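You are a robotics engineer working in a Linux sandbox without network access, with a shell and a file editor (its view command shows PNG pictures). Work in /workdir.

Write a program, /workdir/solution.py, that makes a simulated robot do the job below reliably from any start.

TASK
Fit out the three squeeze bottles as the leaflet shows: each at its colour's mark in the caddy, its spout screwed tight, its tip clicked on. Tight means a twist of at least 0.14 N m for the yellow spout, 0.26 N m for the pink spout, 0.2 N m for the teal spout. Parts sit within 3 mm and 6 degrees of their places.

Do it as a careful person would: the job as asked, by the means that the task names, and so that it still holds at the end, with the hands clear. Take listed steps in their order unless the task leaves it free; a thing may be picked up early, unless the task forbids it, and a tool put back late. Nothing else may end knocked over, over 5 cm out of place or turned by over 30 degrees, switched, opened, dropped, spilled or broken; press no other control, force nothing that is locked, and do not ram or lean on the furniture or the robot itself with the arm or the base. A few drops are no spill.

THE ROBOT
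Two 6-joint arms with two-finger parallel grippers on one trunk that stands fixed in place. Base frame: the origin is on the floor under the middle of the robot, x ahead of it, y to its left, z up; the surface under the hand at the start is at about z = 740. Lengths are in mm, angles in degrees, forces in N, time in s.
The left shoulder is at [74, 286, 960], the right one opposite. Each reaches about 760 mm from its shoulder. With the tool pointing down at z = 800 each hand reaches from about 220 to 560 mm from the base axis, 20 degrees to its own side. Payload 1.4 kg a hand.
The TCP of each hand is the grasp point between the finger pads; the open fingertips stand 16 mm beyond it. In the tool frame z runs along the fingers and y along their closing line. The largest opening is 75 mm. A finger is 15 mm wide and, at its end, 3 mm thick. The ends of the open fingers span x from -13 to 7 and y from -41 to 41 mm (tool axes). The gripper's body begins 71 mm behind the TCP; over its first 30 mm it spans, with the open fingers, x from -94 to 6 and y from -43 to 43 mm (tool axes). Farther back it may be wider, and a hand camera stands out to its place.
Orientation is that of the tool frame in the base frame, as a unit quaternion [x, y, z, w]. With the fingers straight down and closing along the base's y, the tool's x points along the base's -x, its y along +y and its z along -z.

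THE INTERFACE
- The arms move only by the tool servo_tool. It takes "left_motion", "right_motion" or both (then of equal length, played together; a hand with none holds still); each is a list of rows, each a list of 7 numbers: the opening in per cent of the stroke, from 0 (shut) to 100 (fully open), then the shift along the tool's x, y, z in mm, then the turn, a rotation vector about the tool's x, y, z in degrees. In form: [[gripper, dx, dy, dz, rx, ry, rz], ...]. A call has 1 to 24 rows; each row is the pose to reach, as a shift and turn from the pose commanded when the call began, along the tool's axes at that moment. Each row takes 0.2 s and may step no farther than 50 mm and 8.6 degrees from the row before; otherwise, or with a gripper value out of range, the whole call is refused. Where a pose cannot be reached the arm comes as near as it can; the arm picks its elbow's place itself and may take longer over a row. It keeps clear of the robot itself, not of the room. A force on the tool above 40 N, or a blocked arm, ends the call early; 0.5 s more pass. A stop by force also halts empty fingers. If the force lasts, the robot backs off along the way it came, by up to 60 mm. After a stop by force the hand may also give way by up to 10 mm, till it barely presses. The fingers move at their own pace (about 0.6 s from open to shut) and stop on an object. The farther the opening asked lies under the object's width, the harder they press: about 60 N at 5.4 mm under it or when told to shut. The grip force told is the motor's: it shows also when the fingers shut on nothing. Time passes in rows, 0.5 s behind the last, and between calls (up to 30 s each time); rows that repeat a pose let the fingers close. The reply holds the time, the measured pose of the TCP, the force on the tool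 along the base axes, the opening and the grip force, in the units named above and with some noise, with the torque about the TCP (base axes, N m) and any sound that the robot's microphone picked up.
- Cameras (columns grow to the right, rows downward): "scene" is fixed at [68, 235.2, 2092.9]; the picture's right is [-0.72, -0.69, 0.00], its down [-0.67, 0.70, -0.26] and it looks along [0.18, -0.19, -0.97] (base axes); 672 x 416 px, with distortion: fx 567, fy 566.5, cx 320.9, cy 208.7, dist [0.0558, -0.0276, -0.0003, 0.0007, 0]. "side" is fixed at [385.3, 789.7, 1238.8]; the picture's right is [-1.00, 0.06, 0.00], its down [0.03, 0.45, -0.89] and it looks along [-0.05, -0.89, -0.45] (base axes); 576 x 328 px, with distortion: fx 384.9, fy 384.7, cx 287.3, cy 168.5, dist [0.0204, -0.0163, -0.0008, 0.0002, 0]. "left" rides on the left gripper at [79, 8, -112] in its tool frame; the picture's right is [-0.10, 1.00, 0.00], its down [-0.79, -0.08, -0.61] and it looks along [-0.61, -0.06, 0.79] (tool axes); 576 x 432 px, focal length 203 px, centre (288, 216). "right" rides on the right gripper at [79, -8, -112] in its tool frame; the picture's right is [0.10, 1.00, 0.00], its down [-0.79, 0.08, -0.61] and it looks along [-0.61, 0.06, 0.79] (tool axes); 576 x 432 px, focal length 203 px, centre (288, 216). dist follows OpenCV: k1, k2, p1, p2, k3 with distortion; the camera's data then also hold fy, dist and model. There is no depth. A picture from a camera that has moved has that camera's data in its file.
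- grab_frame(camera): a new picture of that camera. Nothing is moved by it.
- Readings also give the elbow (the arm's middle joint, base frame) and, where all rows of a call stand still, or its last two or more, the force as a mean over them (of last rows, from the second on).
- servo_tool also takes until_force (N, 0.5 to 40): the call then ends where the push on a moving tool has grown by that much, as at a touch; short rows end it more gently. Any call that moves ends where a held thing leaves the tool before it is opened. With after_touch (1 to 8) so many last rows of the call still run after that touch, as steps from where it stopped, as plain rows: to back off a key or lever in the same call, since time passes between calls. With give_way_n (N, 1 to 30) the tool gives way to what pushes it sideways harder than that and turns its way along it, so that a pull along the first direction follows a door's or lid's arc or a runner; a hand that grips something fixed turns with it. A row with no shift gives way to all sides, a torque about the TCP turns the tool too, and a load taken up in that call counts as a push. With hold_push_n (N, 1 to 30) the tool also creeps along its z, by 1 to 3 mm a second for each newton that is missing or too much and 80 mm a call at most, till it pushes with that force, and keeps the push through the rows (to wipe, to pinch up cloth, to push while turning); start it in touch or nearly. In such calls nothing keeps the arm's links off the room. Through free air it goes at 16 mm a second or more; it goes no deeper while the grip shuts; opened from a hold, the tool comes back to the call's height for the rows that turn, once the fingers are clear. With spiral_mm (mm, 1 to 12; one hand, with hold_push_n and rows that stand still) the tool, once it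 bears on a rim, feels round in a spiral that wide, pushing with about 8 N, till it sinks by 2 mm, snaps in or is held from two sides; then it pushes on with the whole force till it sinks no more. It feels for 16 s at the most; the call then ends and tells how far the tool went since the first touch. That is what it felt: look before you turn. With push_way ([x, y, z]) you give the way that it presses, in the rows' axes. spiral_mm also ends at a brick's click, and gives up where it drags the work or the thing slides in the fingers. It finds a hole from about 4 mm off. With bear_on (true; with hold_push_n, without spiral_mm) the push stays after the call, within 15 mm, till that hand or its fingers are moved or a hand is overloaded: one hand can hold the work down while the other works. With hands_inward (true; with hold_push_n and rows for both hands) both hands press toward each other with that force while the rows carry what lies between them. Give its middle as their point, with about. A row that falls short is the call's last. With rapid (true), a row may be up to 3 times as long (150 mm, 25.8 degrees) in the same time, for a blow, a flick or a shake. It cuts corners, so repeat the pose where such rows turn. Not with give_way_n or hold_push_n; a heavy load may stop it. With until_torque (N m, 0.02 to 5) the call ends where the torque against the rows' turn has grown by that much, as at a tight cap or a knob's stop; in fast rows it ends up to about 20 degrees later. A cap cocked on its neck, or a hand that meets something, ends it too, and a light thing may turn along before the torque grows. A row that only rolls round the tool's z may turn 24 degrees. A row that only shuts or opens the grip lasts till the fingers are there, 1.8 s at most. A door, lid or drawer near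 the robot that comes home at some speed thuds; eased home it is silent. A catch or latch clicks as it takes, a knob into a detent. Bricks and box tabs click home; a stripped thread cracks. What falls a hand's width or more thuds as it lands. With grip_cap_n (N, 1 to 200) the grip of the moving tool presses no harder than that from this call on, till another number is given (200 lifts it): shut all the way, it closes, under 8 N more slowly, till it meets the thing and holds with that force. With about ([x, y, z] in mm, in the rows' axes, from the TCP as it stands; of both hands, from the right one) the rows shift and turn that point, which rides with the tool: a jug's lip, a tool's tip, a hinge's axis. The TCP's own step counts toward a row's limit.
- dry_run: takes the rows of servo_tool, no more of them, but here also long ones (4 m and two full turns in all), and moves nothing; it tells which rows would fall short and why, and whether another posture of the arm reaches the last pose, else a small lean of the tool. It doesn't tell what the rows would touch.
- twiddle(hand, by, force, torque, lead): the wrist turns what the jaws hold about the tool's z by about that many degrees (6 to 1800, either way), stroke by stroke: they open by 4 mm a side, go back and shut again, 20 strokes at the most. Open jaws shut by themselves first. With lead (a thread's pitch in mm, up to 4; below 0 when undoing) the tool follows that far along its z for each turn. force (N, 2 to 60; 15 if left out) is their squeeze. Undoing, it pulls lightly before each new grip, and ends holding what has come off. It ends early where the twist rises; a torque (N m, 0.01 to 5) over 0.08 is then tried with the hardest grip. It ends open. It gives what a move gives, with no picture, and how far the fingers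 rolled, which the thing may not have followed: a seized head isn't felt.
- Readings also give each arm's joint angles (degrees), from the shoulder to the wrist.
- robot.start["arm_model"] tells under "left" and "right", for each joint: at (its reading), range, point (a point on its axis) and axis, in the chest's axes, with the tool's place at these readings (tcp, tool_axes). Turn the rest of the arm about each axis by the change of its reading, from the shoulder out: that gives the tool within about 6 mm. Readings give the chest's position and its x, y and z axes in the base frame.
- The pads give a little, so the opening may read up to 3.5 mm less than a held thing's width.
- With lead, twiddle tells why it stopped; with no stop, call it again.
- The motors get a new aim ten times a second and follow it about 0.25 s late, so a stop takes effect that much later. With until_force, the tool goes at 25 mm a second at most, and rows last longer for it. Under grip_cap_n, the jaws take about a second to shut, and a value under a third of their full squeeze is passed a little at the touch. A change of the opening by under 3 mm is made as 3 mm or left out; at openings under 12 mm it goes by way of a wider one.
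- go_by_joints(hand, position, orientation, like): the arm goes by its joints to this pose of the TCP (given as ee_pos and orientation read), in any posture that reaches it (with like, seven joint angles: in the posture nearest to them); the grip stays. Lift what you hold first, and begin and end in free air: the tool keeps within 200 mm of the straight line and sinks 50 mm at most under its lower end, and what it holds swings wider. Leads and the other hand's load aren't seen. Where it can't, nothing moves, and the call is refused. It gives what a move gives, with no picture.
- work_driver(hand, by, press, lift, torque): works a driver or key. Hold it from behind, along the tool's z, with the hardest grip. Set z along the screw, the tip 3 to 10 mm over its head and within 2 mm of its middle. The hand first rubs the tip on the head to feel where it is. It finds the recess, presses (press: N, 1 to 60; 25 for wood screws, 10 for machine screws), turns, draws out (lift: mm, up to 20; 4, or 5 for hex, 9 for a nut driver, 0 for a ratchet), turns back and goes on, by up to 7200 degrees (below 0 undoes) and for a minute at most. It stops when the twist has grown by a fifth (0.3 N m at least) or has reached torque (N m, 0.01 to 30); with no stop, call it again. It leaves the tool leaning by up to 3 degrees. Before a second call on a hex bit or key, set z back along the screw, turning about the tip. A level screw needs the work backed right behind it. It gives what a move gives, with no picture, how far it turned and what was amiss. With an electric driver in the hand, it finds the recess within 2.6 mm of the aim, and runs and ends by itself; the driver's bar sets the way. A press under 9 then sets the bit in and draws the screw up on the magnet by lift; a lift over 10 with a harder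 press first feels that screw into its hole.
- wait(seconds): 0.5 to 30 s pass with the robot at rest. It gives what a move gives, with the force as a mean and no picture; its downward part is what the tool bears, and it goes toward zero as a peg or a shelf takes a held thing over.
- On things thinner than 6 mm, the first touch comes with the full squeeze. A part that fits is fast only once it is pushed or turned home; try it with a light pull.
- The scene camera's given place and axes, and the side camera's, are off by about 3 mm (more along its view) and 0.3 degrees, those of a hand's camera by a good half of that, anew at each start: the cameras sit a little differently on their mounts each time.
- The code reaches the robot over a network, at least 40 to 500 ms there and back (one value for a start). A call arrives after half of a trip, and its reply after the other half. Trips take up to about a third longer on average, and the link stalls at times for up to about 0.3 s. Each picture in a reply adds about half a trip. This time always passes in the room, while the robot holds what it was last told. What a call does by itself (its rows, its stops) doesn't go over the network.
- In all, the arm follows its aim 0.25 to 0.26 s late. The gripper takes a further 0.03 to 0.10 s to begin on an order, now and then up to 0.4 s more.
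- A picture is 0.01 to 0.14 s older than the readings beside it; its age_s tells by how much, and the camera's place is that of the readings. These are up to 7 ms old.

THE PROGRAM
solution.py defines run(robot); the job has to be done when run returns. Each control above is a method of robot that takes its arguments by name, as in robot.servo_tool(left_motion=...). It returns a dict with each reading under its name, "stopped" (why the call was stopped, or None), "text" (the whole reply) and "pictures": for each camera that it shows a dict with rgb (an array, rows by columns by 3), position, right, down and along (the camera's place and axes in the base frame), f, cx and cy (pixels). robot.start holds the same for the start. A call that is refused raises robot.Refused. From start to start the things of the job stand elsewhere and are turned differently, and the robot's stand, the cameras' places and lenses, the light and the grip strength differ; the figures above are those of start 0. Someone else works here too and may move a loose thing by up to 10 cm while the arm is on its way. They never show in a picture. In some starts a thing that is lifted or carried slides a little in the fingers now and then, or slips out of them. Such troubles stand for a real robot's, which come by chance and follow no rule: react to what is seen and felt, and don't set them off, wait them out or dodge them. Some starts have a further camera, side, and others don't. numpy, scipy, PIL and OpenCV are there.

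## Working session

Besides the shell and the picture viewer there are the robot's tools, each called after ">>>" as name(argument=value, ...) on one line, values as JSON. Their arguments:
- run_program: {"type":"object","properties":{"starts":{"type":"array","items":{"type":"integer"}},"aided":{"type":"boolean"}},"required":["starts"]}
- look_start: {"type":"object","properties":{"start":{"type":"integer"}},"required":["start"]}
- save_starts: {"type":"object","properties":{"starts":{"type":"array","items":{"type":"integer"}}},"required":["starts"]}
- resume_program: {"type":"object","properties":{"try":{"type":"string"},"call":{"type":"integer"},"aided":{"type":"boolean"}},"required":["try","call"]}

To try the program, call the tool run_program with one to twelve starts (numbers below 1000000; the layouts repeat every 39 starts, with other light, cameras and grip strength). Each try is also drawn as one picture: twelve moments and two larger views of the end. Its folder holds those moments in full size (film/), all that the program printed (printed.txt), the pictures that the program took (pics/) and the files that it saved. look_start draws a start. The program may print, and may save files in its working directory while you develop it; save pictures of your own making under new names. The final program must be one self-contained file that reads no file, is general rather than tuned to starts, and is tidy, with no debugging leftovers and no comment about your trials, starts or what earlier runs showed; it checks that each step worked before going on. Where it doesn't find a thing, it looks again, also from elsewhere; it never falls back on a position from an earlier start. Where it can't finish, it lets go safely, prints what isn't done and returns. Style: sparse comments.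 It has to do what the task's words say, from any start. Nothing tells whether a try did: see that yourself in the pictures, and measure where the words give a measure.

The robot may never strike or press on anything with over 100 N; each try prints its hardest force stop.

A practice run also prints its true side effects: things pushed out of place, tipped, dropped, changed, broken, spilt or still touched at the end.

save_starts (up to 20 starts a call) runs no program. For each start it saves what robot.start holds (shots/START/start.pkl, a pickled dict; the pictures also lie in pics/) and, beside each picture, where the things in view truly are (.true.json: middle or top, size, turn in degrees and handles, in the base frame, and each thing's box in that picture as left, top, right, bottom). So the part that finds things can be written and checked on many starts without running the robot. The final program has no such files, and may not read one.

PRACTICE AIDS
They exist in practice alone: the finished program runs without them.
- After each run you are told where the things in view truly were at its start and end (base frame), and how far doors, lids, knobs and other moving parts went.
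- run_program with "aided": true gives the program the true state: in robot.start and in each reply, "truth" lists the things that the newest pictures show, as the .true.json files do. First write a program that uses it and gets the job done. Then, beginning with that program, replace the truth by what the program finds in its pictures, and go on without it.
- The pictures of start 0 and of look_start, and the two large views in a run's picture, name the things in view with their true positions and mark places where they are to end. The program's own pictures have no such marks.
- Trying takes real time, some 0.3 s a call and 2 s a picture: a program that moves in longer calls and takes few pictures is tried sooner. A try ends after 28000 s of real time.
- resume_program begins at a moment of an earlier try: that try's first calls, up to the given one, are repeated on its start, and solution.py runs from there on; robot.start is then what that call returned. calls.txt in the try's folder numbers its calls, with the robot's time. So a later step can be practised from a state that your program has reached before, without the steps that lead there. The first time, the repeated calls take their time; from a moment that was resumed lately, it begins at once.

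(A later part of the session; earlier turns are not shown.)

```bash
cd /workdir/dev; cat src/e_world.py src/f_parts.py
```

```text
# ---------------------------------------------------------------- where things are

def mosaic(shots, z, measure, step=4.0):
    """The pictures' mean view from above of the plane at height z, with the place of each cell."""
    P = grid(np.arange(100, 860, step), np.arange(-640, 640, step), [z]).reshape(int(760 / step), -1, 3)
    total, count = np.zeros(P.shape[:2], np.float32), np.zeros(P.shape[:2], np.float32)
    for shot in shots:
        uv = shot.project(P)
        weight = shot.in_clear(uv) * (local(shot.T, P)[..., 2] > 50) * (300 / norm(P - shot.eye, axis=2)) ** 4
        total += measure(shot.sample(uv)) * weight
        count += weight
    return total / np.maximum(count, 1e-6), count > 0.005, P


def best_match(image, P, template, yaws, allowed=True):
    """Slides a template, a function of its own x and y, over a mosaic; gives the best score and pose."""
    step = P[1, 0, 0] - P[0, 0, 0]
    span = np.arange(-85, 86) * step
    cells = grid(span, span, [0])
    best = -np.inf, None
    for yaw in yaws:
        kernel = template(*(cells @ rz(rad(yaw)))[:, :2].T).reshape(len(span), -1).astype(np.float32)
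        score = np.where(allowed, cv2.filter2D(image.astype(np.float32), -1, kernel, borderType=cv2.BORDER_CONSTANT), -np.inf)
        at = np.unravel_index(score.argmax(), score.shape)
        if score[at] > best[0]:
            best = score[at], pose(rz(rad(yaw)), P[at])
    return best


def contrast(inside, outside):
    return inside / inside.sum() - outside / outside.sum()


def board_template(x, y):
    beyond = np.maximum(np.abs(x) - BOARD_HALF[0], np.abs(y) - BOARD_HALF[1])
    return contrast((beyond < 0) & (beyond > -35), (beyond > 0) & (beyond < 30))


def caddy_template(x, y):
    hole = np.min([np.hypot(x - h, y) for h in HOLES.values()], 0)
    return contrast((hole > HOLE_RADIUS + 2) & (hole < 35), hole < HOLE_RADIUS - 2)


def block_template(x, y):
    beyond = np.maximum(np.abs(x) - CADDY_HALF[0], np.abs(y) - CADDY_HALF[1])
    return contrast((beyond < 0) & (beyond > -12), (beyond > 12) & (beyond < 36))


def leaflet_template(x, y):
    beside = np.abs(x) - SHEET_HALF[0]
    return contrast((beside < 0) & (y > 0) & (y < 40), (beside < 30) & (y > -30) & (y < 30) & ((y < 0) | (beside > 8)))


def greyness(rgb):
    return rgb @ GREY / (rgb.sum(-1) + 20)


def landmarks():
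    rim = circle(36)
    holes = [(rim * HOLE_RADIUS + [x, 0, CADDY_HALF[2]], cross(UP, rim), -rim) for x in HOLES.values()]
    top = polyline(rectangle(*CADDY_HALF), 4)
    return {'board': (polyline(rectangle(*BOARD_HALF - [1.6, 1.6, 0]), 5), GREY, 15.0),
            'caddy': ([np.vstack(k) for k in zip(top, *holes)], WOOD, 12.0)}


class World:
    """What is known of the scene and of the arms' errors, kept up to date from the hand cameras' pictures."""

    LANDMARKS = landmarks()
    SLOT = {'left': slice(0, 23), 'right': slice(23, 46), 'board': slice(46, 52), 'caddy': slice(52, 58)}

    def __init__(self, robot):
        self.robot, self.reply = robot, robot.start
        self.errors = np.zeros(58)
        self.spread = np.diag(np.r_[ARM_SPREAD, ARM_SPREAD, np.full(12, 1e-4)] ** 2)
        self.arms = {hand: Arm(self, hand, self.errors[self.SLOT[hand]]) for hand in SIDE}
        self.places = {'board': None, 'caddy': None, 'leaflet': None}
        self.parts = {(colour, shape): Part(colour, shape) for shape in (BOTTLE, SPOUT, TIP) for colour in HOLES}
        self.reserved = np.zeros((0, 3))
        self.station, self.marks_read = None, False
        for hand, arm in self.arms.items():
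            shot = Shot(robot.start['pictures'][hand])
            shot.T = arm.given_camera = inv(arm.read()) @ shot.T
            arm.camera, arm.blank = calibrate_mount(shot, arm.width), shot
            shot.cover(hand_pieces(arm.width), 6)

    def call(self, name, **arguments):
        try:
            self.reply = getattr(self.robot, name)(**arguments)
        except self.robot.Refused as refusal:
            raise Trouble(f'{name} was refused: {refusal}')
        for arm in self.arms.values():
            if arm.engaged and arm.engaged.shape is TIP and 'snap' in str(self.reply.get('heard')):
                arm.engaged.snapped = True
        self.update_parts()
        return self.reply

    def update_parts(self):
        for part in self.parts.values():
            if part.on_caddy is not None:
                part.T = self.places['caddy'] @ part.on_caddy
        for arm in self.arms.values():
            if arm.held:
                arm.held.T = arm.tool() @ arm.grasp

    def other(self, arm):
        return self.arms['left' if arm.hand == 'right' else 'right']

    def under(self, part):
        return self.parts[part.colour, BOTTLE if part.shape is SPOUT else SPOUT]

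    def fitted(self):
        return [part for part in self.parts.values() if part.on_caddy is not None]

    def loose(self):
        return [part for part in self.parts.values() if part.T is not None and part.on_caddy is None]

    def fix(self, part, T):
        part.T, part.on_caddy = T, inv(self.places['caddy']) @ T

    def set_place(self, name, T, spread):
        slot = self.SLOT[name]
        self.places[name] = T
        self.spread[slot, :] = self.spread[:, slot] = 0
        self.spread[slot, slot] = np.diag(np.maximum(spread, 1e-4) ** 2)

    def loosen(self, name, mm, degrees):
        slot = self.SLOT[name]
        self.spread[slot, slot] += np.diag(np.array([mm, mm, 0, 0, 0, rad(degrees)]) ** 2)

    def shift_caddy(self, shift):
        self.places['caddy'] = shifted(self.places['caddy'], shift)
        self.loosen('caddy', 4, 3)
        self.update_parts()

    def snap(self, arm):
        """A new picture of that hand's camera, placed by the arm's readings alone."""
        shot = Shot(self.robot.grab_frame(camera=arm.hand)['pictures'][arm.hand])
        a = ik(arm.hand, shot.T @ inv(arm.given_camera))
        shot.arm, shot.joints = arm, arm.joints if a is None else a - BACKLASH * arm.last_way
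        shot.T = arm.tool(shot.joints) @ arm.camera
        other = self.other(arm)
        shot.cover([apply(arm.tool(shot.joints), P) for P in hand_pieces(arm.width)], 2)
        shot.cover([c + r * box_points((-0.8,) * 3, (0.8,) * 3, 2) for c, r in zip(*arm_balls(other.hand, other.joints))], 2)
        if not other.held:
            pieces = hand_pieces(other.width) + [other.camera[:3, 3] + box_points((-85, -14, -28), (20, 14, 4), 30)]
            shot.cover([apply(other.tool(), P) for P in pieces], 4)
        self.note_solids(shot)
        return shot

    def note_solids(self, shot):
        """Tells a picture what may stand in its line of sight."""
        shot.solids = [(part, part.T) for part in self.parts.values() if part.T is not None]
        shot.boxes, other = [], self.other(shot.arm)
        if self.places['caddy'] is not None:
            shot.boxes.append(('caddy', self.places['caddy'], -CADDY_HALF[None], CADDY_HALF[None]))
        if other.held:
            low, high = hand_boxes(other.width)
            shot.boxes += [('hand', other.tool() @ np.diag([1, side, 1, 1]), low - 1, high + 1) for side in (1, -1)]

    def foresee(self, arm, T):
        """A picture without content, as the open hand would take it at the pose T."""
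        shot = copy.copy(arm.blank)
        shot.arm, shot.T = arm, T @ arm.camera
        self.note_solids(shot)
        return shot

    def landmark_edges(self, shot, name, reach):
        """The points of a landmark near which the picture has an edge, with their normals and offsets."""
        (P, along, outward), weights, least = self.LANDMARKS[name]
        T = self.places[name]
        P = apply(T, P)
        seen = shot.sees(P, but=(name,), rim=3)
        n = shot.normals(P[seen], along[seen] @ T[:3, :3].T, outward[seen] @ T[:3, :3].T)
        offset, ok = shot.edges(P[seen], n, weights, reach, least)
        shot.found[name] = (ok & (np.abs(offset) < 1.5)).sum(), seen.sum()
        return P[seen][ok], n[ok], offset[ok]

    def locate(self, shot, reach=None, names=('board', 'caddy')):
        """Refines the picture's place, the arm's errors and the landmarks' places by the landmarks' edges."""
        arm, slot = shot.arm, self.SLOT[shot.arm.hand]
        play = slice(slot.stop - 6, slot.stop)
        kept = 0.97 * np.exp(-np.degrees(np.abs(shot.joints - arm.seen_at).max()) / 12)
        arm.seen_at = shot.joints
        self.errors[play] *= kept
        self.spread[play, :] *= kept
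        self.spread[:, play] *= kept
        self.spread[play, play] += np.diag(ARM_SPREAD[17:] ** 2) * (1 - kept ** 2)
        names = [name for name in names if self.places[name] is not None]
        errors, places = self.errors.copy(), dict(self.places)
        shot.T = arm.tool(shot.joints) @ arm.camera
        lever = np.zeros((6, 58))
        for i, nudge in enumerate(np.diag(ARM_SPREAD / 1000)):
            T = arm.tool(shot.joints, arm.error + nudge) @ arm.camera
            lever[:, slot.start + i] = np.r_[T[:3, 3] - shot.eye, rotvec(T[:3, :3] @ shot.T[:3, :3].T)] / nudge[i]
        if reach is None:
            doubt = np.sqrt(np.diag(lever @ self.spread @ lever.T))
            reach = np.clip(2.5 * shot.f * (doubt[:3].max() / 250 + doubt[3:].max()), 5, 24)
        prior, change, shot.found = np.linalg.inv(self.spread), np.zeros(58), {}
        for reach in np.geomspace(reach, 2, 3 + int(reach / 6)):
            rows, offsets = [np.zeros((0, 58))], [[]]
            for name in names:
                P, n, offset = self.landmark_edges(shot, name, reach)
                g = shot.slope(P, n)
                J = -np.c_[g, cross(P - shot.eye, g)] @ lever
                J[:, self.SLOT[name]] = np.c_[g, cross(P - self.places[name][:3, 3], g)]
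                rows.append(J)
                offsets.append(offset)
            J, offset, step = np.vstack(rows), np.concatenate(offsets), np.zeros(58)
            for scale in (reach, reach / 2, reach / 3, reach / 3):
                w = trust(J @ step - offset, scale) / max(reach / 4, 1.0) ** 2
                H = prior + J.T @ (J * w[:, None])
                step = np.linalg.solve(H, J.T @ (w * offset) - prior @ change)
            change += step
            self.errors[:46] = errors[:46] + change[:46]
            for name in ('board', 'caddy'):
                if places[name] is not None:
                    self.places[name] = moved(places[name], change[self.SLOT[name]], places[name][:3, 3])
            shot.T = arm.tool(shot.joints) @ arm.camera
        self.spread = np.linalg.inv(H)
        self.update_parts()
        self.note_solids(shot)
        return shot

    def remember(self):
        return self.errors.copy(), self.spread.copy(), dict(self.places)

    def restore(self, memory):
        self.errors[:], self.spread, self.places = (each.copy() for each in memory)
        self.update_parts()

    def support(self, shot):
        """How far a picture bears out the caddy's outline and the colours of what stands in it."""
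        found, seen = shot.found['caddy']
        _, probed, coloured = np.sum([(0, 0, 0)] + [showing(shot, part, part.T) for part in self.fitted()], 0)
        return (found + coloured / 2 + 10) / (seen + probed / 2 + 15)

    def follow_caddy(self, shot):
        """Tries whether the caddy has been pushed a little, and keeps the place that the picture bears out best."""
        start = self.remember()
        best = max(self.support(shot) + 0.13, 0.45), start, shot.T, shot.found
        for shift in [*circle(6) * 7, *circle(9) * 15]:
            self.restore(start)
            self.shift_caddy(shift)
            self.note_solids(shot)
            self.locate(shot, reach=6)
            best = max(best, (self.support(shot), self.remember(), shot.T, shot.found), key=lambda option: option[0])
        _, memory, shot.T, shot.found = best
        self.restore(memory)
        self.note_solids(shot)
        if memory is not start: note('caddy followed', self.places['caddy'][:3, 3] - start[2]['caddy'][:3, 3], best[0])

    def look(self, arm, **options):
        """A new picture, placed by the landmarks in it."""
        before = self.remember()
        shot = self.locate(self.snap(arm), **options)
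        if shot.found.get('caddy', (0, 0))[1] < 30 or unit(local(self.places['caddy'], shot.eye))[2] < 0.35:
            return shot
        if self.support(shot) < 0.62:
            self.follow_caddy(shot)
        found, seen = shot.found['caddy']
        if seen > 50 and found < (0.1 * seen if self.fitted() else 0.25 * seen - 6):
            note('belied', found, seen)
            self.restore(before)
            raise Trouble('the caddy is not where it was')
        return shot

    def find_board(self, shots):
        grey, seen, P = mosaic(shots, BOARD_TOP, greyness)
        wood = np.percentile(grey[seen & (np.abs(P[..., 1]) < 450) & (P[..., 0] > 230) & (P[..., 0] < 600)], 20)
        score, T = best_match(np.clip((grey - wood) / -wood, 0, 1) * seen + 0.3 * ~seen, P, board_template,
                              range(-180, 0, 5), P[..., 0] > 280)
        self.set_place('board', shifted(T, -UP * BOARD_HALF[2]), np.array([20, 20, 0, 0, 0, rad(4)]))
        return score

    def find_leaflet(self, shots):
        blue, seen, P = mosaic(shots, TABLE, lambda rgb: np.log(rgb[..., 2] + 10))
        board = np.abs(local(self.places['board'], P))[..., :2] - BOARD_HALF[:2]
        seen &= board.max(2) > 6
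        wood = np.percentile(blue[seen & (board.max(2) < 60)], 40)
        score, self.places['leaflet'] = best_match(np.clip(blue - wood, 0, 0.6) * seen + 0.15 * ~seen, P, leaflet_template,
                                                   range(-135, -44, 2), P[..., 0] > self.places['board'][0, 3] + 60)
        return score

    def find_caddy(self, shots):
        """An empty caddy shows by its holes, a filled one as wood on the board."""
        measure, template = ((lambda rgb: -greyness(rgb), block_template) if self.fitted() else
                             (lambda rgb: np.log(rgb[..., 0] + 15), caddy_template))
        image, seen, P = mosaic(shots, BOARD_TOP + 2 * CADDY_HALF[2], measure)
        near = (np.abs(local(self.places['board'], P))[..., :2] < BOARD_HALF[:2] + 110).all(2)
        _, T = best_match(np.where(seen, image, np.median(image[seen])), P, template, range(-180, 0, 4), near)
        self.set_place('caddy', shifted(T, -UP * CADDY_HALF[2]), np.r_[[6.0] * 3, rad([5, 5, 4])])

    def read_marks(self, shots):
        """Turns the caddy's frame so that each colour's hole is at its mark; tells whether the marks leave no doubt."""
        votes = {}
        for turn in (0, np.pi):
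            T = self.places['caddy'] @ pose(rz(turn), [0, 0, 0])
            seen = coloured = 0.0
            for shot in shots:
                slant = -(local(T, shot.eye)[1] + CADDY_HALF[1]) / norm(shot.eye - T[:3, 3])
                for colour in ('pink', 'teal') if slant > 0.15 else ():
                    P = apply(T, grid(HOLES[colour] + np.arange(-12, 13, 6), [-CADDY_HALF[1] - 0.5], [-4, 0, 4]))
                    P = P[shot.sees(P, but=('caddy',))]
                    if len(P):
                        seen += slant * len(P)
                        coloured += slant * shot.sample(shot.project(P), shot.colour_mask(colour)).sum()
            votes[turn] = (coloured - 0.25 * seen) / (seen + 10)
        if votes[np.pi] > votes[0]:
            self.places['caddy'] = self.places['caddy'] @ pose(rz(np.pi), [0, 0, 0])
            self.update_parts()
        return abs(votes[0] - votes[np.pi]) > 0.08

    def level_caddy(self):
        """A caddy that is seen nearly flat on the board or the table stands exactly so."""
        T = self.places['caddy']
        foot = min((TABLE, BOARD_TOP), key=lambda z: abs(T[2, 3] - CADDY_HALF[2] - z))
        if angle(T[:3, 2], UP) < 2.0:
            T = pose(rz(np.arctan2(T[1, 0], T[0, 0])), [*T[:2, 3], foot + CADDY_HALF[2]])
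            self.set_place('caddy', T, np.array([2, 2, 0, 0, 0, rad(1)]))

    def ground(self, P, but=()):
        """Each point's distance from everything but the parts and the arms."""
        d = box_distance(P, STAND, STAND_HALF)
        if 'floor' not in but:
            d = np.minimum(d, P[:, 2] - TABLE)
        if self.places['board'] is not None and 'floor' not in but:
            d = np.minimum(d, box_distance(P, self.places['board'], BOARD_HALF))
        if self.places['leaflet'] is not None and 'leaflet' not in but:
            d = np.minimum(d, box_distance(P, self.places['leaflet'] @ SHEET, SHEET_HALF))
        if self.places['caddy'] is not None and 'caddy' not in but:
            d = np.minimum(d, Caddy.distance(local(self.places['caddy'], P)))
        return d

    def distance(self, P, but=()):
        """Each point's distance from everything but the arms; parts that are far off count as balls."""
        parts = [part for part in self.parts.values() if part.T is not None and part not in but]
        rough = distances(np.reshape([part.middle for part in parts], (-1, 3)), P)
        rough -= np.array([part.shape.span for part in parts])[:, None]
        for i in np.flatnonzero(rough.min(1) < 30):
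            near = rough[i] < 30
            rough[i, near] = parts[i].shape.distance(local(parts[i].T, P[near]))
        return np.minimum(self.ground(P, but), rough.min(0, initial=np.inf))

    def gap(self, *given, **named):
        return self.gaps(*given, **named).min()

    def gaps(self, arm, a, but=(), opening=None, load=None, beside=None):
        """The room around each point of an arm at the joint angles a; beside is the other arm's body."""
        own = hand_points(arm.hand, arm.width if opening is None else opening)
        raised = np.outer(own[:, 2] > 8, UP * FINGERTIP_ALLOWANCE)
        if load is not None:
            own, raised = np.concatenate([own, load]), np.concatenate([raised, 0 * load])
        balls, radii = (each[3:] for each in arm_balls(arm.hand, a))
        hand = apply(arm.tool(a), own) + raised
        P = np.concatenate([hand, balls])
        d = np.minimum(self.distance(P, but), box_distance(P, TRUNK, TRUNK_HALF))
        d = np.minimum(d, box_distance(P, SHOULDERS, SHOULDERS_HALF))
        if beside is not None:
            # The robot itself keeps its links apart by its readings, whatever their errors.
            as_read = np.concatenate([apply(fk(arm.hand, a), own), balls])
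            d = np.minimum(d, (distances(beside.centres, as_read) - beside.radii[:, None]).min(0) - 8)
            Q = np.concatenate([local(beside.tool, hand), local(beside.tool_read, balls)])
            apart = norm(Q - [0, 0, -90], axis=1) - 135
            near = apart < 70
            if near.any():
                apart[near] = hand_distance(Q[near], beside.width) - 2
            apart[len(hand):] -= 6
            d = np.minimum(d, apart)
        d[len(hand):] -= radii
        return d

    def floor(self, P):
        return np.where((np.abs(local(self.places['board'], P)[:, :2]) < BOARD_HALF[:2]).all(1), BOARD_TOP, TABLE)

    def resting(self, part, T0, mm=20.0, tilt=None):
        """What is expected of a loose part: it touches the ground, near T0, and has the given tilt if there is one."""
        middle = UP * part.shape.length / 2

        def prior(T):
            gap = self.ground(apply(T, part.shape.cloud), but=('leaflet',)).min()
            terms = [[gap / 0.3], (apply(T, middle) - apply(T0, middle)) / mm, (T[:3, 2] - T0[:3, 2]) / 0.3]
            if tilt is not None:
                terms.append(T[:2, 2] / 0.003 if tilt in (0, 180) else [(angle(T[:3, 2], UP) - tilt) / 0.5])
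            return np.concatenate(terms)
        return prior

    def rest_tilt(self, part, T):
        """The tilt of a part that rests on level ground; None where it is propped on something."""
        tilt = min(part.shape.rests, key=lambda t: abs(t - angle(T[:3, 2], UP)))
        P = apply(T, part.shape.cloud)
        beside = self.distance(P, but=(part, 'floor')).min()
        propped = np.ptp(self.floor(np.vstack([P + 3 * d for d in circle(4)]))) > 0 or beside < 4
        return None if propped and abs(tilt - angle(T[:3, 2], UP)) > 6 else tilt


# ---------------------------------------------------------------- finding the parts

AXES = [direction(tilt, heading) for tilt in (0, 25, 45, 60, 75, 90, 105, 118, 135, 155, 180)
        for heading in np.linspace(0, 360, max(int(20 * np.sin(rad(tilt))), 1), endpoint=False)]
FACE_AREA = {BOTTLE: (250, 2200), SPOUT: (380, 1500), TIP: (70, 450)}


class Blob:
    """A patch of one colour in a picture."""

    def __init__(self, shot, pixels):
        self.shot, self.pixels, self.uv = shot, pixels, pixels.mean(0)
        self.ray = shot.ray(self.uv)
        self.whole = shot.in_clear(pixels[:, None] + 2 * circle(4)[:, :2]).mean() > 0.985

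    def area(self, point):
        """Square millimetres that it covers across the line of sight, if it lies at that point."""
        return len(self.pixels) * local(self.shot.T, point)[2] ** 3 / norm(point - self.shot.eye) / self.shot.f ** 2

    def miss(self, point):
        return norm(cross(point - self.shot.eye, self.ray))


def blobs_of(world, shot, colour):
    mask = shot.colour_mask(colour).copy()
    for part in world.parts.values():
        if part.colour == colour and part.T is not None and local(shot.T, part.middle)[2] > 40:
            mask &= 1 - cv2.dilate(paint(shot, part.shape, part.T, 0, shot.size), np.ones((5, 5)))
    C = world.places['caddy']
    mark = apply(C, grid(HOLES[colour] + np.array([-19, 19]), [-CADDY_HALF[1]], [-11, 11]))
    if local(C, shot.eye)[1] < -CADDY_HALF[1] and (local(shot.T, mark)[:, 2] > 20).all():
        window = cv2.fillConvexPoly(np.zeros_like(mask), cv2.convexHull(shot.project(mark).round().astype(np.int32)), 1)
        mask &= 1 - cv2.dilate(window, np.ones((3, 3)))
    count, labels, stats, _ = cv2.connectedComponentsWithStats(cv2.morphologyEx(mask, cv2.MORPH_CLOSE, np.ones((3, 3))))
    found = []
    for i in range(1, count):
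        x, y, w, h, area = stats[i]
        if 10 <= area < 20000:
            found.append(Blob(shot, np.argwhere(labels[y:y + h, x:x + w] == i)[:, ::-1] + [x, y]))
    return [blob for blob in found if blob.ray[2] < -0.25]


def crossing(eyes, rays):
    across = [np.eye(3) - np.outer(ray, ray) for ray in rays]
    return np.linalg.solve(sum(across) + 1e-9 * np.eye(3), sum(A @ eye for A, eye in zip(across, eyes)))


def sightings(world, blobs):
    """Points where the rays of blobs from several pictures meet, each with those blobs."""
    groups = {}
    for a, b in itertools.combinations(blobs, 2):
        if a.shot is b.shot or angle(a.ray, b.ray) < 8:
            continue
        point = crossing([a.shot.eye, b.shot.eye], [a.ray, b.ray])
        slack = 3 + 0.28 * np.sqrt(a.area(point).clip(0))
        if not (TABLE - 5 < point[2] < 930 and 170 < point[0] < 800 and abs(point[1]) < 620) or a.miss(point) > slack / 2:
            continue
        group = tuple(c for c in blobs if c.miss(point) < slack and c.area(point) > 25)
        if len({c.shot for c in group}) > 1:
            groups[group] = crossing([c.shot.eye for c in group], [c.ray for c in group])
    found, used = [], set()
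    for group in sorted(groups, key=lambda g: (-len(g), sum(c.miss(groups[g]) for c in g))):
        on_leaflet = box_distance(groups[group][None], world.places['leaflet'] @ SHEET, SHEET_HALF + [5, 5, 9])[0] < 5
        if len(set(group) - used) > 1 and not on_leaflet:
            found.append((groups[group], group))
        used |= set(group)
    return found


def likeness(shape, T, views):
    """How well a part at T matches its blobs, each shifted onto it, and the shift in space that would need."""
    overlaps, aims = [], []
    middle = apply(T, shape.coloured[0].mean(0))
    for blob, corner, window in views:
        shift = np.zeros(2)
        for final in (False, True):
            mask = paint(blob.shot, shape, T, corner - shift, np.array(window.shape[::-1]))
            m = cv2.moments(mask, True)
            if not final and m['m00']:
                shift = blob.uv - corner - np.array([m['m10'], m['m01']]) / m['m00']
        overlaps.append((mask & window).sum() / (mask | window).sum())
        aims.append(blob.shot.ray(blob.shot.project(middle) + shift))
    return np.mean(overlaps), crossing([view[0].shot.eye for view in views], aims) - middle


def recognise(world, part, point, blobs):
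    """The part's best pose at a sighting, with a score from 0 to 1."""
    shape = part.shape
    ranked = sorted(blobs, key=lambda b: (not b.whole, -len(b.pixels) * b.area(point)))
    if not FACE_AREA[shape][0] < ranked[0].area(point) < FACE_AREA[shape][1]:
        return 0.0, None
    chosen = [ranked[0]]
    while len(chosen) < 5:
        others = [b for b in ranked if all(b.shot is not c.shot for c in chosen) and b.area(point) > FACE_AREA[shape][0] / 2]
        novelty = [min(angle(b.ray, c.ray) for c in chosen) * len(b.pixels) ** 0.5 * (1 if b.whole else 0.15) for b in others]
        if not others or len(chosen) > 1 and max(novelty) < 60:
            break
        chosen.append(others[np.argmax(novelty)])
    if len(chosen) < 2:
        return 0.0, None
    views = []
    for blob in chosen:
        half = int(np.abs(blob.pixels - blob.uv).max() * 1.5) + 6
        corner, window = blob.uv.round().astype(int) - half, np.zeros((2 * half, 2 * half), np.uint8)
        window[tuple((blob.pixels - corner).T[::-1])] = 1
        views.append((blob, corner, window))
    guesses = []
    for axis in AXES:
        T = pose(frame(axis), point - axis * shape.coloured[0][:, 2].mean())
        overlap, shift = likeness(shape, T, views)
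        guesses.append((overlap, shifted(T, shift)))
    guesses.sort(key=lambda g: -g[0])
    shots, tried, best = list(dict.fromkeys(b.shot for b in chosen + ranked))[:7], [], (0.0, None)
    for overlap, T in guesses:
        if len(tried) == 4 or overlap < max(0.4, guesses[0][0] - 0.15):
            break
        if any(angle(T[:3, 2], axis) < 50 for axis in tried):
            continue
        tried.append(T[:3, 2])
        T, _ = fit_part(part, T, shots, lambda T: np.zeros(1), (3, 2))
        afloat = abs(world.ground(apply(T, shape.cloud), but=('leaflet',)).min())
        T, share = fit_part(part, T, shots, world.resting(part, T, tilt=world.rest_tilt(part, T)), (2, 2, 1.5))
        score = (likeness(shape, T, views)[0] + share) / 2 - 0.02 * max(afloat - 3, 0)
        score -= 0.06 * (shape is not TIP and T[2, 2] < -0.9)
        note('   cand', part, likeness(shape, T, views)[0], share, afloat, angle(T[:3, 2], UP))
        best = max(best, (score, T), key=lambda b: b[0])
    return best


def find_parts(world, shots, least):
    """Looks in the pictures for the parts whose places are unknown."""
    for colour in HOLES:
        missing = [part for part in world.parts.values() if part.colour == colour and part.T is None]
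        if not missing:
            continue
        seen = sightings(world, [blob for shot in shots for blob in blobs_of(world, shot, colour)])[:8]
        options = [(*recognise(world, part, *sighting), part, sighting[0], len(sighting[1]))
                   for part in missing for sighting in seen]
        taken = []
        for score, T, part, point, count in sorted(options, key=lambda o: -o[0] - 0.02 * min(o[4], 5)):
            if score > least and part.T is None and all(norm(point - other) > 15 for other in taken):
                part.T, part.score = T, score
                taken.append(point)
```

```bash
cd /workdir/dev; cat src/g_survey.py src/h_plan.py src/i_station.py
```

```text
# ---------------------------------------------------------------- looking round

# The left hand's lookouts as x, y, z, heading and lean; the right hand's are their mirror images.
LOOKOUTS = [(270, 110, 975, -10, -5), (290, 340, 985, 15, 0), (400, 340, 965, 5, 15), (400, 230, 955, -50, 10),
            (385, 110, 960, -5, 20)]
FURTHER_LOOKOUTS = [(320, 200, 950, -90, 0), (330, 380, 950, 70, 0), (440, 160, 960, 30, 20), (250, 260, 940, 0, -10),
                    (400, 30, 975, -45, 30)]


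def look_round(world, lookouts):
    shots = []
    for arm in sorted(world.arms.values(), key=lambda arm: abs(arm.tool()[1, 3])):
        side = SIDE[arm.hand]
        if arm.engaged:
            continue
        world.other(arm).park()
        for x, y, z, heading, lean in lookouts:
            a = arm.solve(pose(attitude(heading * side, lean), [x, y * side, z]))
            if leeway(a) > 1 and world.gap(arm, a) > 20 and arm.travel(a):
                shots.append(world.snap(arm))
    return shots


def find_furniture(world, shots):
    world.find_board(shots)
    for shot in shots + shots:
        world.locate(shot)
    world.find_leaflet(shots)


def fit_caddy(world, shots):
    """Moves the caddy onto the edges near it; gives the share of its outline that they show."""
    for shot in shots + shots:
        world.locate(shot, reach=8)
    found, seen = np.sum([shot.found['caddy'] for shot in shots], 0)
    note('  caddy check', found, seen)
    return found / (seen + 1)


def find_caddy(world, shots):
    """Finds the caddy anew, unless the pictures show it about where it was."""
    share, kept = -1.0, None
    if world.places['caddy'] is not None:
        before = world.remember()
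        world.loosen('caddy', 5, 4)
        share, kept = fit_caddy(world, shots), world.remember()
        if share > 0.35:
            return
        world.restore(before)
    world.find_caddy(shots)
    if fit_caddy(world, shots) < share + 0.1:
        return world.restore(kept)
    world.station, world.marks_read = None, False
    world.level_caddy()


def confirmed(shots, part, T):
    """How much of a part at T shows its colour; 0.5 where the pictures hardly show that place."""
    _, probed, coloured = np.sum([showing(shot, part, T) for shot in shots], 0)
    return (coloured + 3) / (probed + 6)


def check_parts(world, shots):
    """Forgets the parts that are not where they were, and notes those that have come into their places."""
    for part in world.parts.values():
        if part.T is not None and part.on_caddy is None:
            part.T, _ = fit_part(part, part.T, shots, world.resting(part, part.T, 3, world.rest_tilt(part, part.T)), (3, 2, 1.5))
        if part.T is not None: note('  check', part, confirmed(shots, part, part.T))
        if part.T is not None and (confirmed(shots, part, part.T) < 0.35 or part.on_caddy is not None and not supported(world, part)):
            part.forget()
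        if part.T is None and supported(world, part):
            T = max(seat_of(world, part), home_of(world, part), key=lambda T: confirmed(shots, part, T))
            note('  check seat', part, confirmed(shots, part, T))
            if confirmed(shots, part, T) > 0.65:
                world.fix(part, T)
        for shot in shots:
            world.note_solids(shot)


def survey(world):
    """Looks round till everything is found."""
    shots = [world.snap(arm) for arm in world.arms.values()]
    for lookouts, least in (LOOKOUTS, 0.48), (FURTHER_LOOKOUTS, 0.36):
        shots += look_round(world, lookouts)
        if world.places['board'] is None:
            find_furniture(world, shots)
        find_caddy(world, shots)
        for shot in shots:
            world.locate(shot, reach=4)
        world.marks_read = world.marks_read or world.read_marks(shots)
        check_parts(world, shots)
        find_parts(world, shots, least)
        missing = [str(part) for part in world.parts.values() if part.T is None] + ['caddy\'s marks'] * (not world.marks_read)
        note('SURVEY', missing, compare(world, REC[0]) if REC[0] and REC[0].truth else '')
        if not missing:
            return
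    print('Not found:', ', '.join(missing))


# ---------------------------------------------------------------- planning grasps

# grips: a height on the part's axis, with that point's x and z in the tool's axes
# leans: the tool's leans at which the part may be put in its place
# releases: for each tilt at which it is left to rest, the tilts from which it comes there by itself
# seat, home: how high it sits on the part under it, at first and in the end; entry: how far it goes in till it sits
Handling = collections.namedtuple('Handling', 'grips squeeze approach leans releases seat home entry')
HANDLING = {
    BOTTLE: Handling([(66, 0, 4)], 25, 58, range(-70, 61, 10), {0: (0,), 90: (90,)}, 0.0, 0.0, HOLE_DEPTH),
    SPOUT: Handling([(9, 0, 8.5), (10, 0, 11.5)], 60, 48, (-80, -72, -64, -8, 0, 8, 16, 24), {0: (0, 12, 24), 118: (118, 104, 90)}, 96.5, 92.0, 8.5),
    TIP: Handling([(12, 0, 8), (12, 0, 11), (12, 2.5, 12.5), (12, -2.5, 12.5)], 30, 32, (-88, -80, -72, -64, -56, -8, 0, 8, 16, 24),
                  {0: (0,), 90: (90, 105, 120)}, 32.0, 30.0, 10.0),
}
ROOM, CLEARANCES = 4.0, (5.0, 1.5, -1.5, -4.5)
FINGERTIPS = np.r_[hand_points('left', 0)[:, 2] > 4, np.zeros(len(BALL_RADII) - 3)]
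HAND_CORNERS = np.array([[-92.0, 0, -51], [98, 0, -109]])
Move = collections.namedtuple('Move', 'cost grasp pick place last', defaults=[None, None, None, False])


class Grasp:
    """A way to hold a part; lean is the tool's lean when the part is upright."""

    def __init__(self, arm, shape, lean, grip):
        self.arm, self.shape, self.lean, self.height = arm, shape, lean, grip[0]
        self.point = np.array([grip[1], 0.0, grip[2]])
        self.on_part = pose(attitude(0, lean), UP * self.height) @ pose(np.eye(3), -self.point)
        self.width = 2 * shape.radius_at(self.height)

    def tool(self, T, spin):
        return T @ pose(rz(rad(spin)), [0, 0, 0]) @ self.on_part


def room_at(world, arm, tools, but, opening, spare=2.0, beside=None):
    """The least room around an arm at these poses; minus infinity where it does not reach one."""
    angles = [arm.solve(T) for T in tools]
    if min(map(leeway, angles)) < spare or np.ptp(angles, axis=0).max() > 1:
        return -np.inf
    return min(world.gap(arm, a, but, opening, beside=beside) for a in angles)


def best_tool(world, grasp, part, T, spins, clear, rise=25.0, spare=4.0):
    """The cost and the tool's pose of the best way to have a grasp on a part at T, or None.

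    The open fingers stand clear by so many millimetres a side (their tips may brush things by what that lacks), and the part can rise by so many."""
    arm, options = grasp.arm, []
    for spin in spins:
        tool = grasp.tool(T, spin)
        a = arm.solve(tool) if apply(tool, HAND_CORNERS)[:, 2].min() > TABLE + ROOM else None
        if leeway(a) > spare:
            awkward = (abs(a[4]) + abs(a[5])) / 4 + (angle(-tool[:3, 2], UP) / 60) ** 2 + max(grasp.point[2] - 8, 0) / 12
            options.append((10 / leeway(a) + awkward, a, tool))
    found, opening = [], grasp.width + 2 * max(clear, 1.5)
    brush = FINGERTIPS * max(1.5 - clear, 0) * (grasp.point[2] > 10)
    for cost, a, tool in sorted(options, key=lambda o: o[0]):
        if len(found) == 4 or any(cost + 0.25 > other for other, _ in found):
            break
        others = backed(tool, HANDLING[grasp.shape].approach), lifted(tool, rise)
        if (world.gaps(arm, a, (part,), opening) + brush).min() > ROOM and room_at(world, arm, others, (part,), opening) > ROOM:
            found.append((cost + 4 / max(world.gap(arm, a, (part, 'floor'), opening + 8), 2), tool))
    return min(found, key=lambda f: f[0], default=None)


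def by_cost(options):
    return sorted(filter(None, options), key=lambda option: option[0])


def on_end(T):
    return abs(T[2, 2]) > 0.966


def laid(world, shape, spot, axis):
    """The pose of a part that is set down with its middle over the spot."""
    T = pose(frame(axis), np.r_[spot, 0] - axis * shape.length / 2)
    return lifted(T, world.floor(np.r_[spot, 0][None])[0] - apply(T, shape.cloud)[:, 2].min())


def supported(world, part):
    return part.shape is BOTTLE or world.under(part).on_caddy is not None


def seat_of(world, part):
    """Where a part sits once it is put in its place, before it is screwed or pushed home."""
    if part.shape is BOTTLE:
        return world.places['caddy'] @ pose(np.eye(3), [HOLES[part.colour], 0, CADDY_HALF[2] - HOLE_DEPTH])
    return lifted(world.under(part).T, HANDLING[part.shape].seat)


def home_of(world, part):
    return lifted(seat_of(world, part), HANDLING[part.shape].home - HANDLING[part.shape].seat)


def free_spots(world, part, hands, count):
    """Level places with room around them, first those near the part and handy for these hands."""
    radius = part.shape.span
    spots = grid(np.arange(235, 620, 15), np.arange(-450, 451, 15), [TABLE + 5])
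    beyond = np.abs(local(world.places['board'], spots)[:, :2]) - BOARD_HALF[:2]
    ahead = spots[:, 0] - world.places['board'][0, 3]
    spots = spots[(np.abs(beyond.max(1)) > radius + 8) & (ahead > -SAFE_STRIP) & ((ahead < 0) | (beyond[:, 1] < 0))]
    things = [apply(other.T, other.shape.cloud[::3]) for other in world.parts.values() if other is not part and other.T is not None]
    P = np.vstack([*things, world.reserved, apply(world.places['caddy'], Caddy.cloud)])
    room = np.array([(norm(P[:, :2] - spot[:2], axis=1) - (P[:, 2] - BOARD_TOP).clip(0) / 4).min() for spot in spots])
    room = np.minimum(room, box_distance(spots, world.places['leaflet'] @ SHEET, SHEET_HALF) - 20) - radius
    spots, room = spots[room > 8, :2], room[room > 8]
    cost = norm(spots - part.middle[:2], axis=1) / 300 + 30 / np.minimum(room, 80)
    for hand in hands:
        cost += ((norm(spots - arm_base(hand)[:2], axis=1) - 350) / 150) ** 2
    chosen = []
    for spot in spots[np.argsort(cost)]:
        if len(chosen) < count and all(norm(spot - other) > 45 for other in chosen):
            chosen.append(spot)
    return chosen


class Planner:
    """Finds moves for a loose part: straight to its place, or to a rest from which it can be gripped anew."""

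    def __init__(self, world, part):
        self.world, self.part, self.shape, self.how = world, part, part.shape, HANDLING[part.shape]

    def pick(self, grasp, T, clear=5.0):
        spins = range(0, 360, 15) if on_end(T) else (0, 180, -12, 12, 168, 192)
        found = best_tool(self.world, grasp, self.part, pose(frame(T[:3, 2]), T[:3, 3]), spins, clear)
        failures = sum(other.arm is grasp.arm and abs(other.lean - grasp.lean) < 12 for other in self.part.failed)
        return found and (found[0] + 1.5 * failures, found[1])

    def picks(self, T, clear):
        """The grasps by which the part can be taken as it lies at T, each with its cost and the tool's pose."""
        tilt = angle(T[:3, 2], UP)
        leans = sorted(np.arange(-48, 61, 12 if on_end(T) else 6), key=abs)
        for lean, sign, grip, arm in itertools.product(leans, (1, -1), self.how.grips, self.world.arms.values()):
            if sign > 0 or not on_end(T):
                grasp = Grasp(arm, self.shape, (lean + sign * tilt + 180) % 360 - 180, grip)
                pick = self.pick(grasp, T, clear)
                if pick:
                    yield Move(pick[0], grasp, pick[1])

    def final(self, grasp):
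        """The move that puts the part in its place with this grasp, or None."""
        place = best_tool(self.world, grasp, self.part, seat_of(self.world, self.part), range(0, 360, 10), 4,
                          self.how.entry + 16, 6.0)
        return place and Move(place[0] + max(grasp.lean, 0) / 30, grasp, None, place[1], True)

    def finals(self):
        choices = itertools.product(self.world.arms.values(), self.how.leans, self.how.grips)
        return by_cost(self.final(Grasp(arm, self.shape, lean, grip)) for arm, lean, grip in choices)

    def direct(self, T):
        best = None
        for move in self.finals:
            pick = (not best or move.cost + 0.5 < best.cost) and self.pick(move.grasp, T)
            if pick and (not best or move.cost + pick[0] < best.cost):
                best = move._replace(cost=move.cost + pick[0], pick=pick[1])
        return best

    def transfer(self, picks, spot, rest, heading):
        """The best move that leaves the part resting at a spot, or None."""
        best = None
        for tilt in self.how.releases[rest]:
            headings = range(0, 360, 30) if tilt != rest == 0 else [heading]
            for T in [laid(self.world, self.shape, spot, direction(tilt, h)) for h in headings]:
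                for move in picks:
                    cost = move.cost + abs(tilt - rest) / 20
                    if best and cost + 0.7 > best.cost:
                        break
                    place = best_tool(self.world, move.grasp, self.part, T, (0, 180) if tilt else range(0, 360, 20), 4)
                    if place and (not best or cost + place[0] < best.cost):
                        best = move._replace(cost=cost + place[0], place=place[1])
        return best

    def detour(self, picks, onward):
        """A move to a free spot; with the planner onward, to one from which that can bring the part to its place."""
        found = []
        hands = [moves[0].grasp.arm.hand for moves in (picks, onward and onward.finals) if moves]
        for rank, spot in enumerate(free_spots(self.world, self.part, hands, 16) if picks else ()):
            for rest in self.how.releases:
                options = []
                for heading in range(0, 360, 30) if rest else [0]:
                    T = laid(self.world, self.shape, spot, direction(rest, heading))
                    then = onward.direct(T) if onward else Move(0.0)
                    if then:
                        options.append((then.cost + rank / 8 + (rest > 0 and self.shape is not TIP), heading))
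                for cost, heading in sorted(options):
                    move = self.transfer(picks, spot, rest, heading)
                    if move:
                        found.append(move._replace(cost=move.cost + cost))
                        break
            if len(found) > 2:
                break
        return min(found, key=lambda move: move.cost, default=None)

    def way_out(self, onward):
        """A detour; for a part that is hemmed in, the fingers may have to brush it on their way down."""
        for clear in CLEARANCES:
            picks = by_cost(self.picks(self.part.T, clear))
            move = self.detour(picks, onward) or self.detour(picks, None)
            if move:
                return move
        return None

    def next_move(self):
        return self.finals and (self.direct(self.part.T) or self.way_out(self))

    def amended(self, move, grasp, onward):
        """The rest of a move, for the grasp that the hand has in fact."""
        if abs((grasp.lean - move.grasp.lean + 180) % 360 - 180) < 6:
            return move
        fits = onward is self and np.abs(np.subtract(self.how.leans, grasp.lean)).min() < 6
        held = [Move(0.0, grasp)]
        return fits and self.final(grasp) or self.detour(held, onward) or self.detour(held, None)




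# ---------------------------------------------------------------- planning the work at the caddy

TURNING_GRIP, TURNING_OPENING = (10, 0, 9), 46.0
HOLDS, HOLD_OPENING, HOLD_APPROACH = [(-62, (58, 0, 10)), (-70, (68, 0, 10))], 56.0, 45.0
CADDY_OPENING, CADDY_PAD, CADDY_LIFT = 38.0, np.array([-2.0, 0, 10]), 32.0
Stroke = collections.namedtuple('Stroke', 'cost grasp start span')
Pairing = collections.namedtuple('Pairing', 'cost grasp heading stroke')


def plumb(part):
    return pose(np.eye(3), part.T[:3, 3])


def best_stroke(world, arm, spout, beside=None, slack=0.0):
    """The headings through which a hand can best turn a spout clockwise, or None."""
    best = None
    for lean in (0, 8, 16, 26, 36):
        if best and lean / 20 + 60 / 110 > best.cost:
            break
        grasp = Grasp(arm, SPOUT, lean, TURNING_GRIP)
        radial = bearing(spout.T[:3, 3] - arm_base(arm.hand))
        headings = radial + np.arange(110, -111, -10)
        tools = [grasp.tool(plumb(spout), heading) for heading in headings]
        rooms = [room_at(world, arm, (T, backed(T, HANDLING[SPOUT].approach)), (spout, world.under(spout)),
                         TURNING_OPENING - 2 * slack, 3.0 - slack, beside) + slack for T in tools]
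        for first, last in itertools.combinations(range(len(tools)), 2):
            room, span = min(rooms[first:last + 1]), headings[first] - headings[last]
            if room > ROOM and 20 - 4 * slack <= span <= 110:
                cost = lean / 20 + 60 / span + 12 / min(room, 30) + abs(first + last - len(tools)) / 200
                if not best or cost < best.cost:
                    best = Stroke(cost, grasp, headings[first], span)
    return best


def best_pairing(world, colour, slack=0.0):
    """How one hand can best hold a bottle while the other turns its spout, or None; slack comes off all margins."""
    bottle, options = world.parts[colour, BOTTLE], []
    for arm in world.arms.values():
        holds = []
        for (lean, grip), heading in itertools.product(HOLDS, range(0, 360, 5)):
            grasp = Grasp(arm, BOTTLE, lean, grip)
            T = grasp.tool(plumb(bottle), heading)
            room = room_at(world, arm, (T, backed(T, HOLD_APPROACH)), (bottle,), HOLD_OPENING - 2 * slack, 4.0 - slack) + slack
            if room > ROOM - 1:
                holds.append((8 / min(room, 16) + 5 / leeway(arm.solve(T)), grasp, heading, arm.solve(T)))
        tried = []
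        for cost, grasp, heading, a in sorted(holds, key=lambda hold: hold[0]):
            if len(tried) < 4 and all(abs(heading - other) > 10 for other in tried):
                tried.append(heading)
                stroke = best_stroke(world, world.other(arm), world.parts[colour, SPOUT], arm.body(a, 2 * BOTTLE.radius), slack)
                if stroke:
                    options.append(Pairing(cost + stroke.cost, grasp, heading, stroke))
    return min(options, key=lambda pairing: pairing.cost, default=None)


def imagined(world, C, shape):
    """The scene with the caddy at C, with all parts up to this kind in their places, and nothing loose."""
    scene = copy.copy(world)
    scene.places = dict(world.places, caddy=C)
    scene.parts = {key: Part(*key) for key in world.parts}
    for part in scene.parts.values():
        if list(HANDLING).index(part.shape) <= list(HANDLING).index(shape):
            part.T = home_of(scene, part)
    return scene


def steadiness(world, C):
    """How far the caddy's outer holes would lie inside the board's edges."""
    holes = local(world.places['board'], apply(C, np.outer(list(HOLES.values()), [1, 0, 0])))
    return (BOARD_HALF - np.abs(holes))[:, :2].min()


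class Station:
    """A place for the caddy at which both hands can work on every bottle."""

    def __init__(self, world, C):
        self.C, self.reached, self.cost = C, C is world.places['caddy'], 0.0
        self.scenes = {shape: imagined(world, C, shape) for shape in HANDLING}
        self.swept = apply(C, Caddy.cloud)
        for colour in HOLES:
            pairing = best_pairing(self.scenes[SPOUT], colour)
            if not pairing:
                self.cost = np.inf
                break
            self.cost += pairing.cost / len(HOLES)
            T = pairing.grasp.tool(plumb(self.scenes[SPOUT].parts[colour, BOTTLE]), pairing.heading)
            P = np.vstack([apply(backed(T, mm), hand_points(pairing.grasp.arm.hand, HOLD_OPENING)) for mm in (0, HOLD_APPROACH)])
            self.swept = np.vstack([self.swept, P[P[:, 2] < C[2, 3] + 20]])

    def reserved(self):
        standing = [apply(part.T, part.shape.cloud[::3]) for part in self.scenes[SPOUT].parts.values() if part.T is not None]
        return np.vstack([self.swept * [1, 1, 0] + UP * BOARD_TOP] + standing)

    def planner(self, part):
        """A planner for the time when it is this part's turn."""
        scene = self.scenes[part.shape]
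        return Planner(scene, scene.parts[part.colour, part.shape])

    def covers(self, part):
        return box_distance(apply(part.T, part.shape.cloud), self.C, CADDY_HALF + UP * 20).min() < 6

    def in_the_way(self, part):
        """Tells whether a loose part lies where the holding hand will be, or could hardly be taken in its turn."""
        if part.shape is TIP and part.shape.distance(local(part.T, self.swept)).min() < 8:
            return True
        ways = set()
        for move in self.planner(part).picks(part.T, 7.0):
            ways.add((move.grasp.arm, move.grasp.lean))
            if len(ways) == 3:
                return False
        return True


def caddy_grasps():
    """Tool poses in the caddy's axes: one finger in the middle hole, the other outside it or in the next one."""
    top = CADDY_HALF[2] - 6
    wall, web = (CADDY_HALF[1] + HOLE_RADIUS) / 2 - 1.5, HOLES['teal'] / 2
    for side, flip, lean in itertools.product((1, -1), (0, 180), (0, 12, 24, 36, 46)):
        for point, heading in (([0, side * wall, top], flip), ([side * web, 0, top], flip + 90)):
            yield lean, pose(attitude(heading, lean), point) @ pose(np.eye(3), -CADDY_PAD)


def best_carry(world, C, but=()):
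    """The cost, arm, grasp and end pose of the best way to carry the caddy to C, either way round; or None."""
    options = []
    for arm, (lean, G) in itertools.product(world.arms.values(), caddy_grasps()):
        start = world.places['caddy']
        for end in (C, C @ pose(rz(np.pi), [0, 0, 0])):
            tools = start @ G, end @ G
            room = min(room_at(world, arm, (T, backed(T, 35), lifted(T, CADDY_LIFT + 8)), ('caddy', *but), CADDY_OPENING, 4.0)
                       for T in tools)
            if room > ROOM + 2:
                turn = norm(rotvec(end[:3, :3] @ start[:3, :3].T))
                options.append((lean / 24 + 12 / room + turn / 2 + sum(10 / leeway(arm.solve(T)) for T in tools), arm, G, end))
    return min(options, key=lambda o: o[0], default=None)


def choose_station(world):
    """The caddy's place as it is if that will do, else one where its row runs toward the gap between the arms."""
    now, candidates = world.places['caddy'], []
    if world.fitted() or angle(now[:3, 2], UP) < 2 and steadiness(world, now) > 10:
        station = Station(world, now)
        if world.fitted() or station.cost < 7:
            return station
    clouds = [apply(part.T, part.shape.cloud[::3]) for part in world.loose()]
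    for side, x, y, slant in itertools.product((1, -1), range(290, 500, 10), range(-20, 131, 15), (15, 22, 30, 70)):
        C = pose(rz(rad(side * slant)), [x, side * y, BOARD_TOP + CADDY_HALF[2]])
        footing = steadiness(world, C)
        if footing > 14 and box_distance(apply(C, Caddy.cloud), world.places['leaflet'] @ SHEET, SHEET_HALF).min() > 20:
            crowd = sum(np.interp(box_distance(P, C, CADDY_HALF).min(), [10, 25, 60], [1, 0.5, 0]) for P in clouds)
            handy = ((x - 370) / 70) ** 2 + ((y - 45) / 60) ** 2 + min(((slant - 22) / 15) ** 2, 2)
            candidates.append((crowd + handy + 25 / min(footing, 30) + norm(C[:2, 3] - now[:2, 3]) / 200, C))
    tried, found = [], []
    for cost, C in sorted(candidates, key=lambda c: c[0]):
        if len(found) == 3 or len(tried) == 20:
            break
        if all(norm(C[:2, 3] - other[:2, 3]) + 2 * angle(C[:3, 0], other[:3, 0]) > 28 for other in tried):
            tried.append(C)
            station = Station(world, C)
            covered = [part for part in world.loose() if station.covers(part)]
            movable = all(any(Planner(world, part).picks(part.T, CLEARANCES[-1])) and part.moves < 4 for part in covered)
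            carry = station.cost < np.inf and movable and best_carry(world, C, covered)
            note('station', C[:2, 3], bearing(C[:3, 0]), cost, station.cost, carry and carry[0])
            if carry:
                found.append((cost + station.cost + carry[0] / 2, station))
    if not found:
        raise Trouble('no place for the caddy lets both hands work')
    return min(found, key=lambda f: f[0])[1]
```

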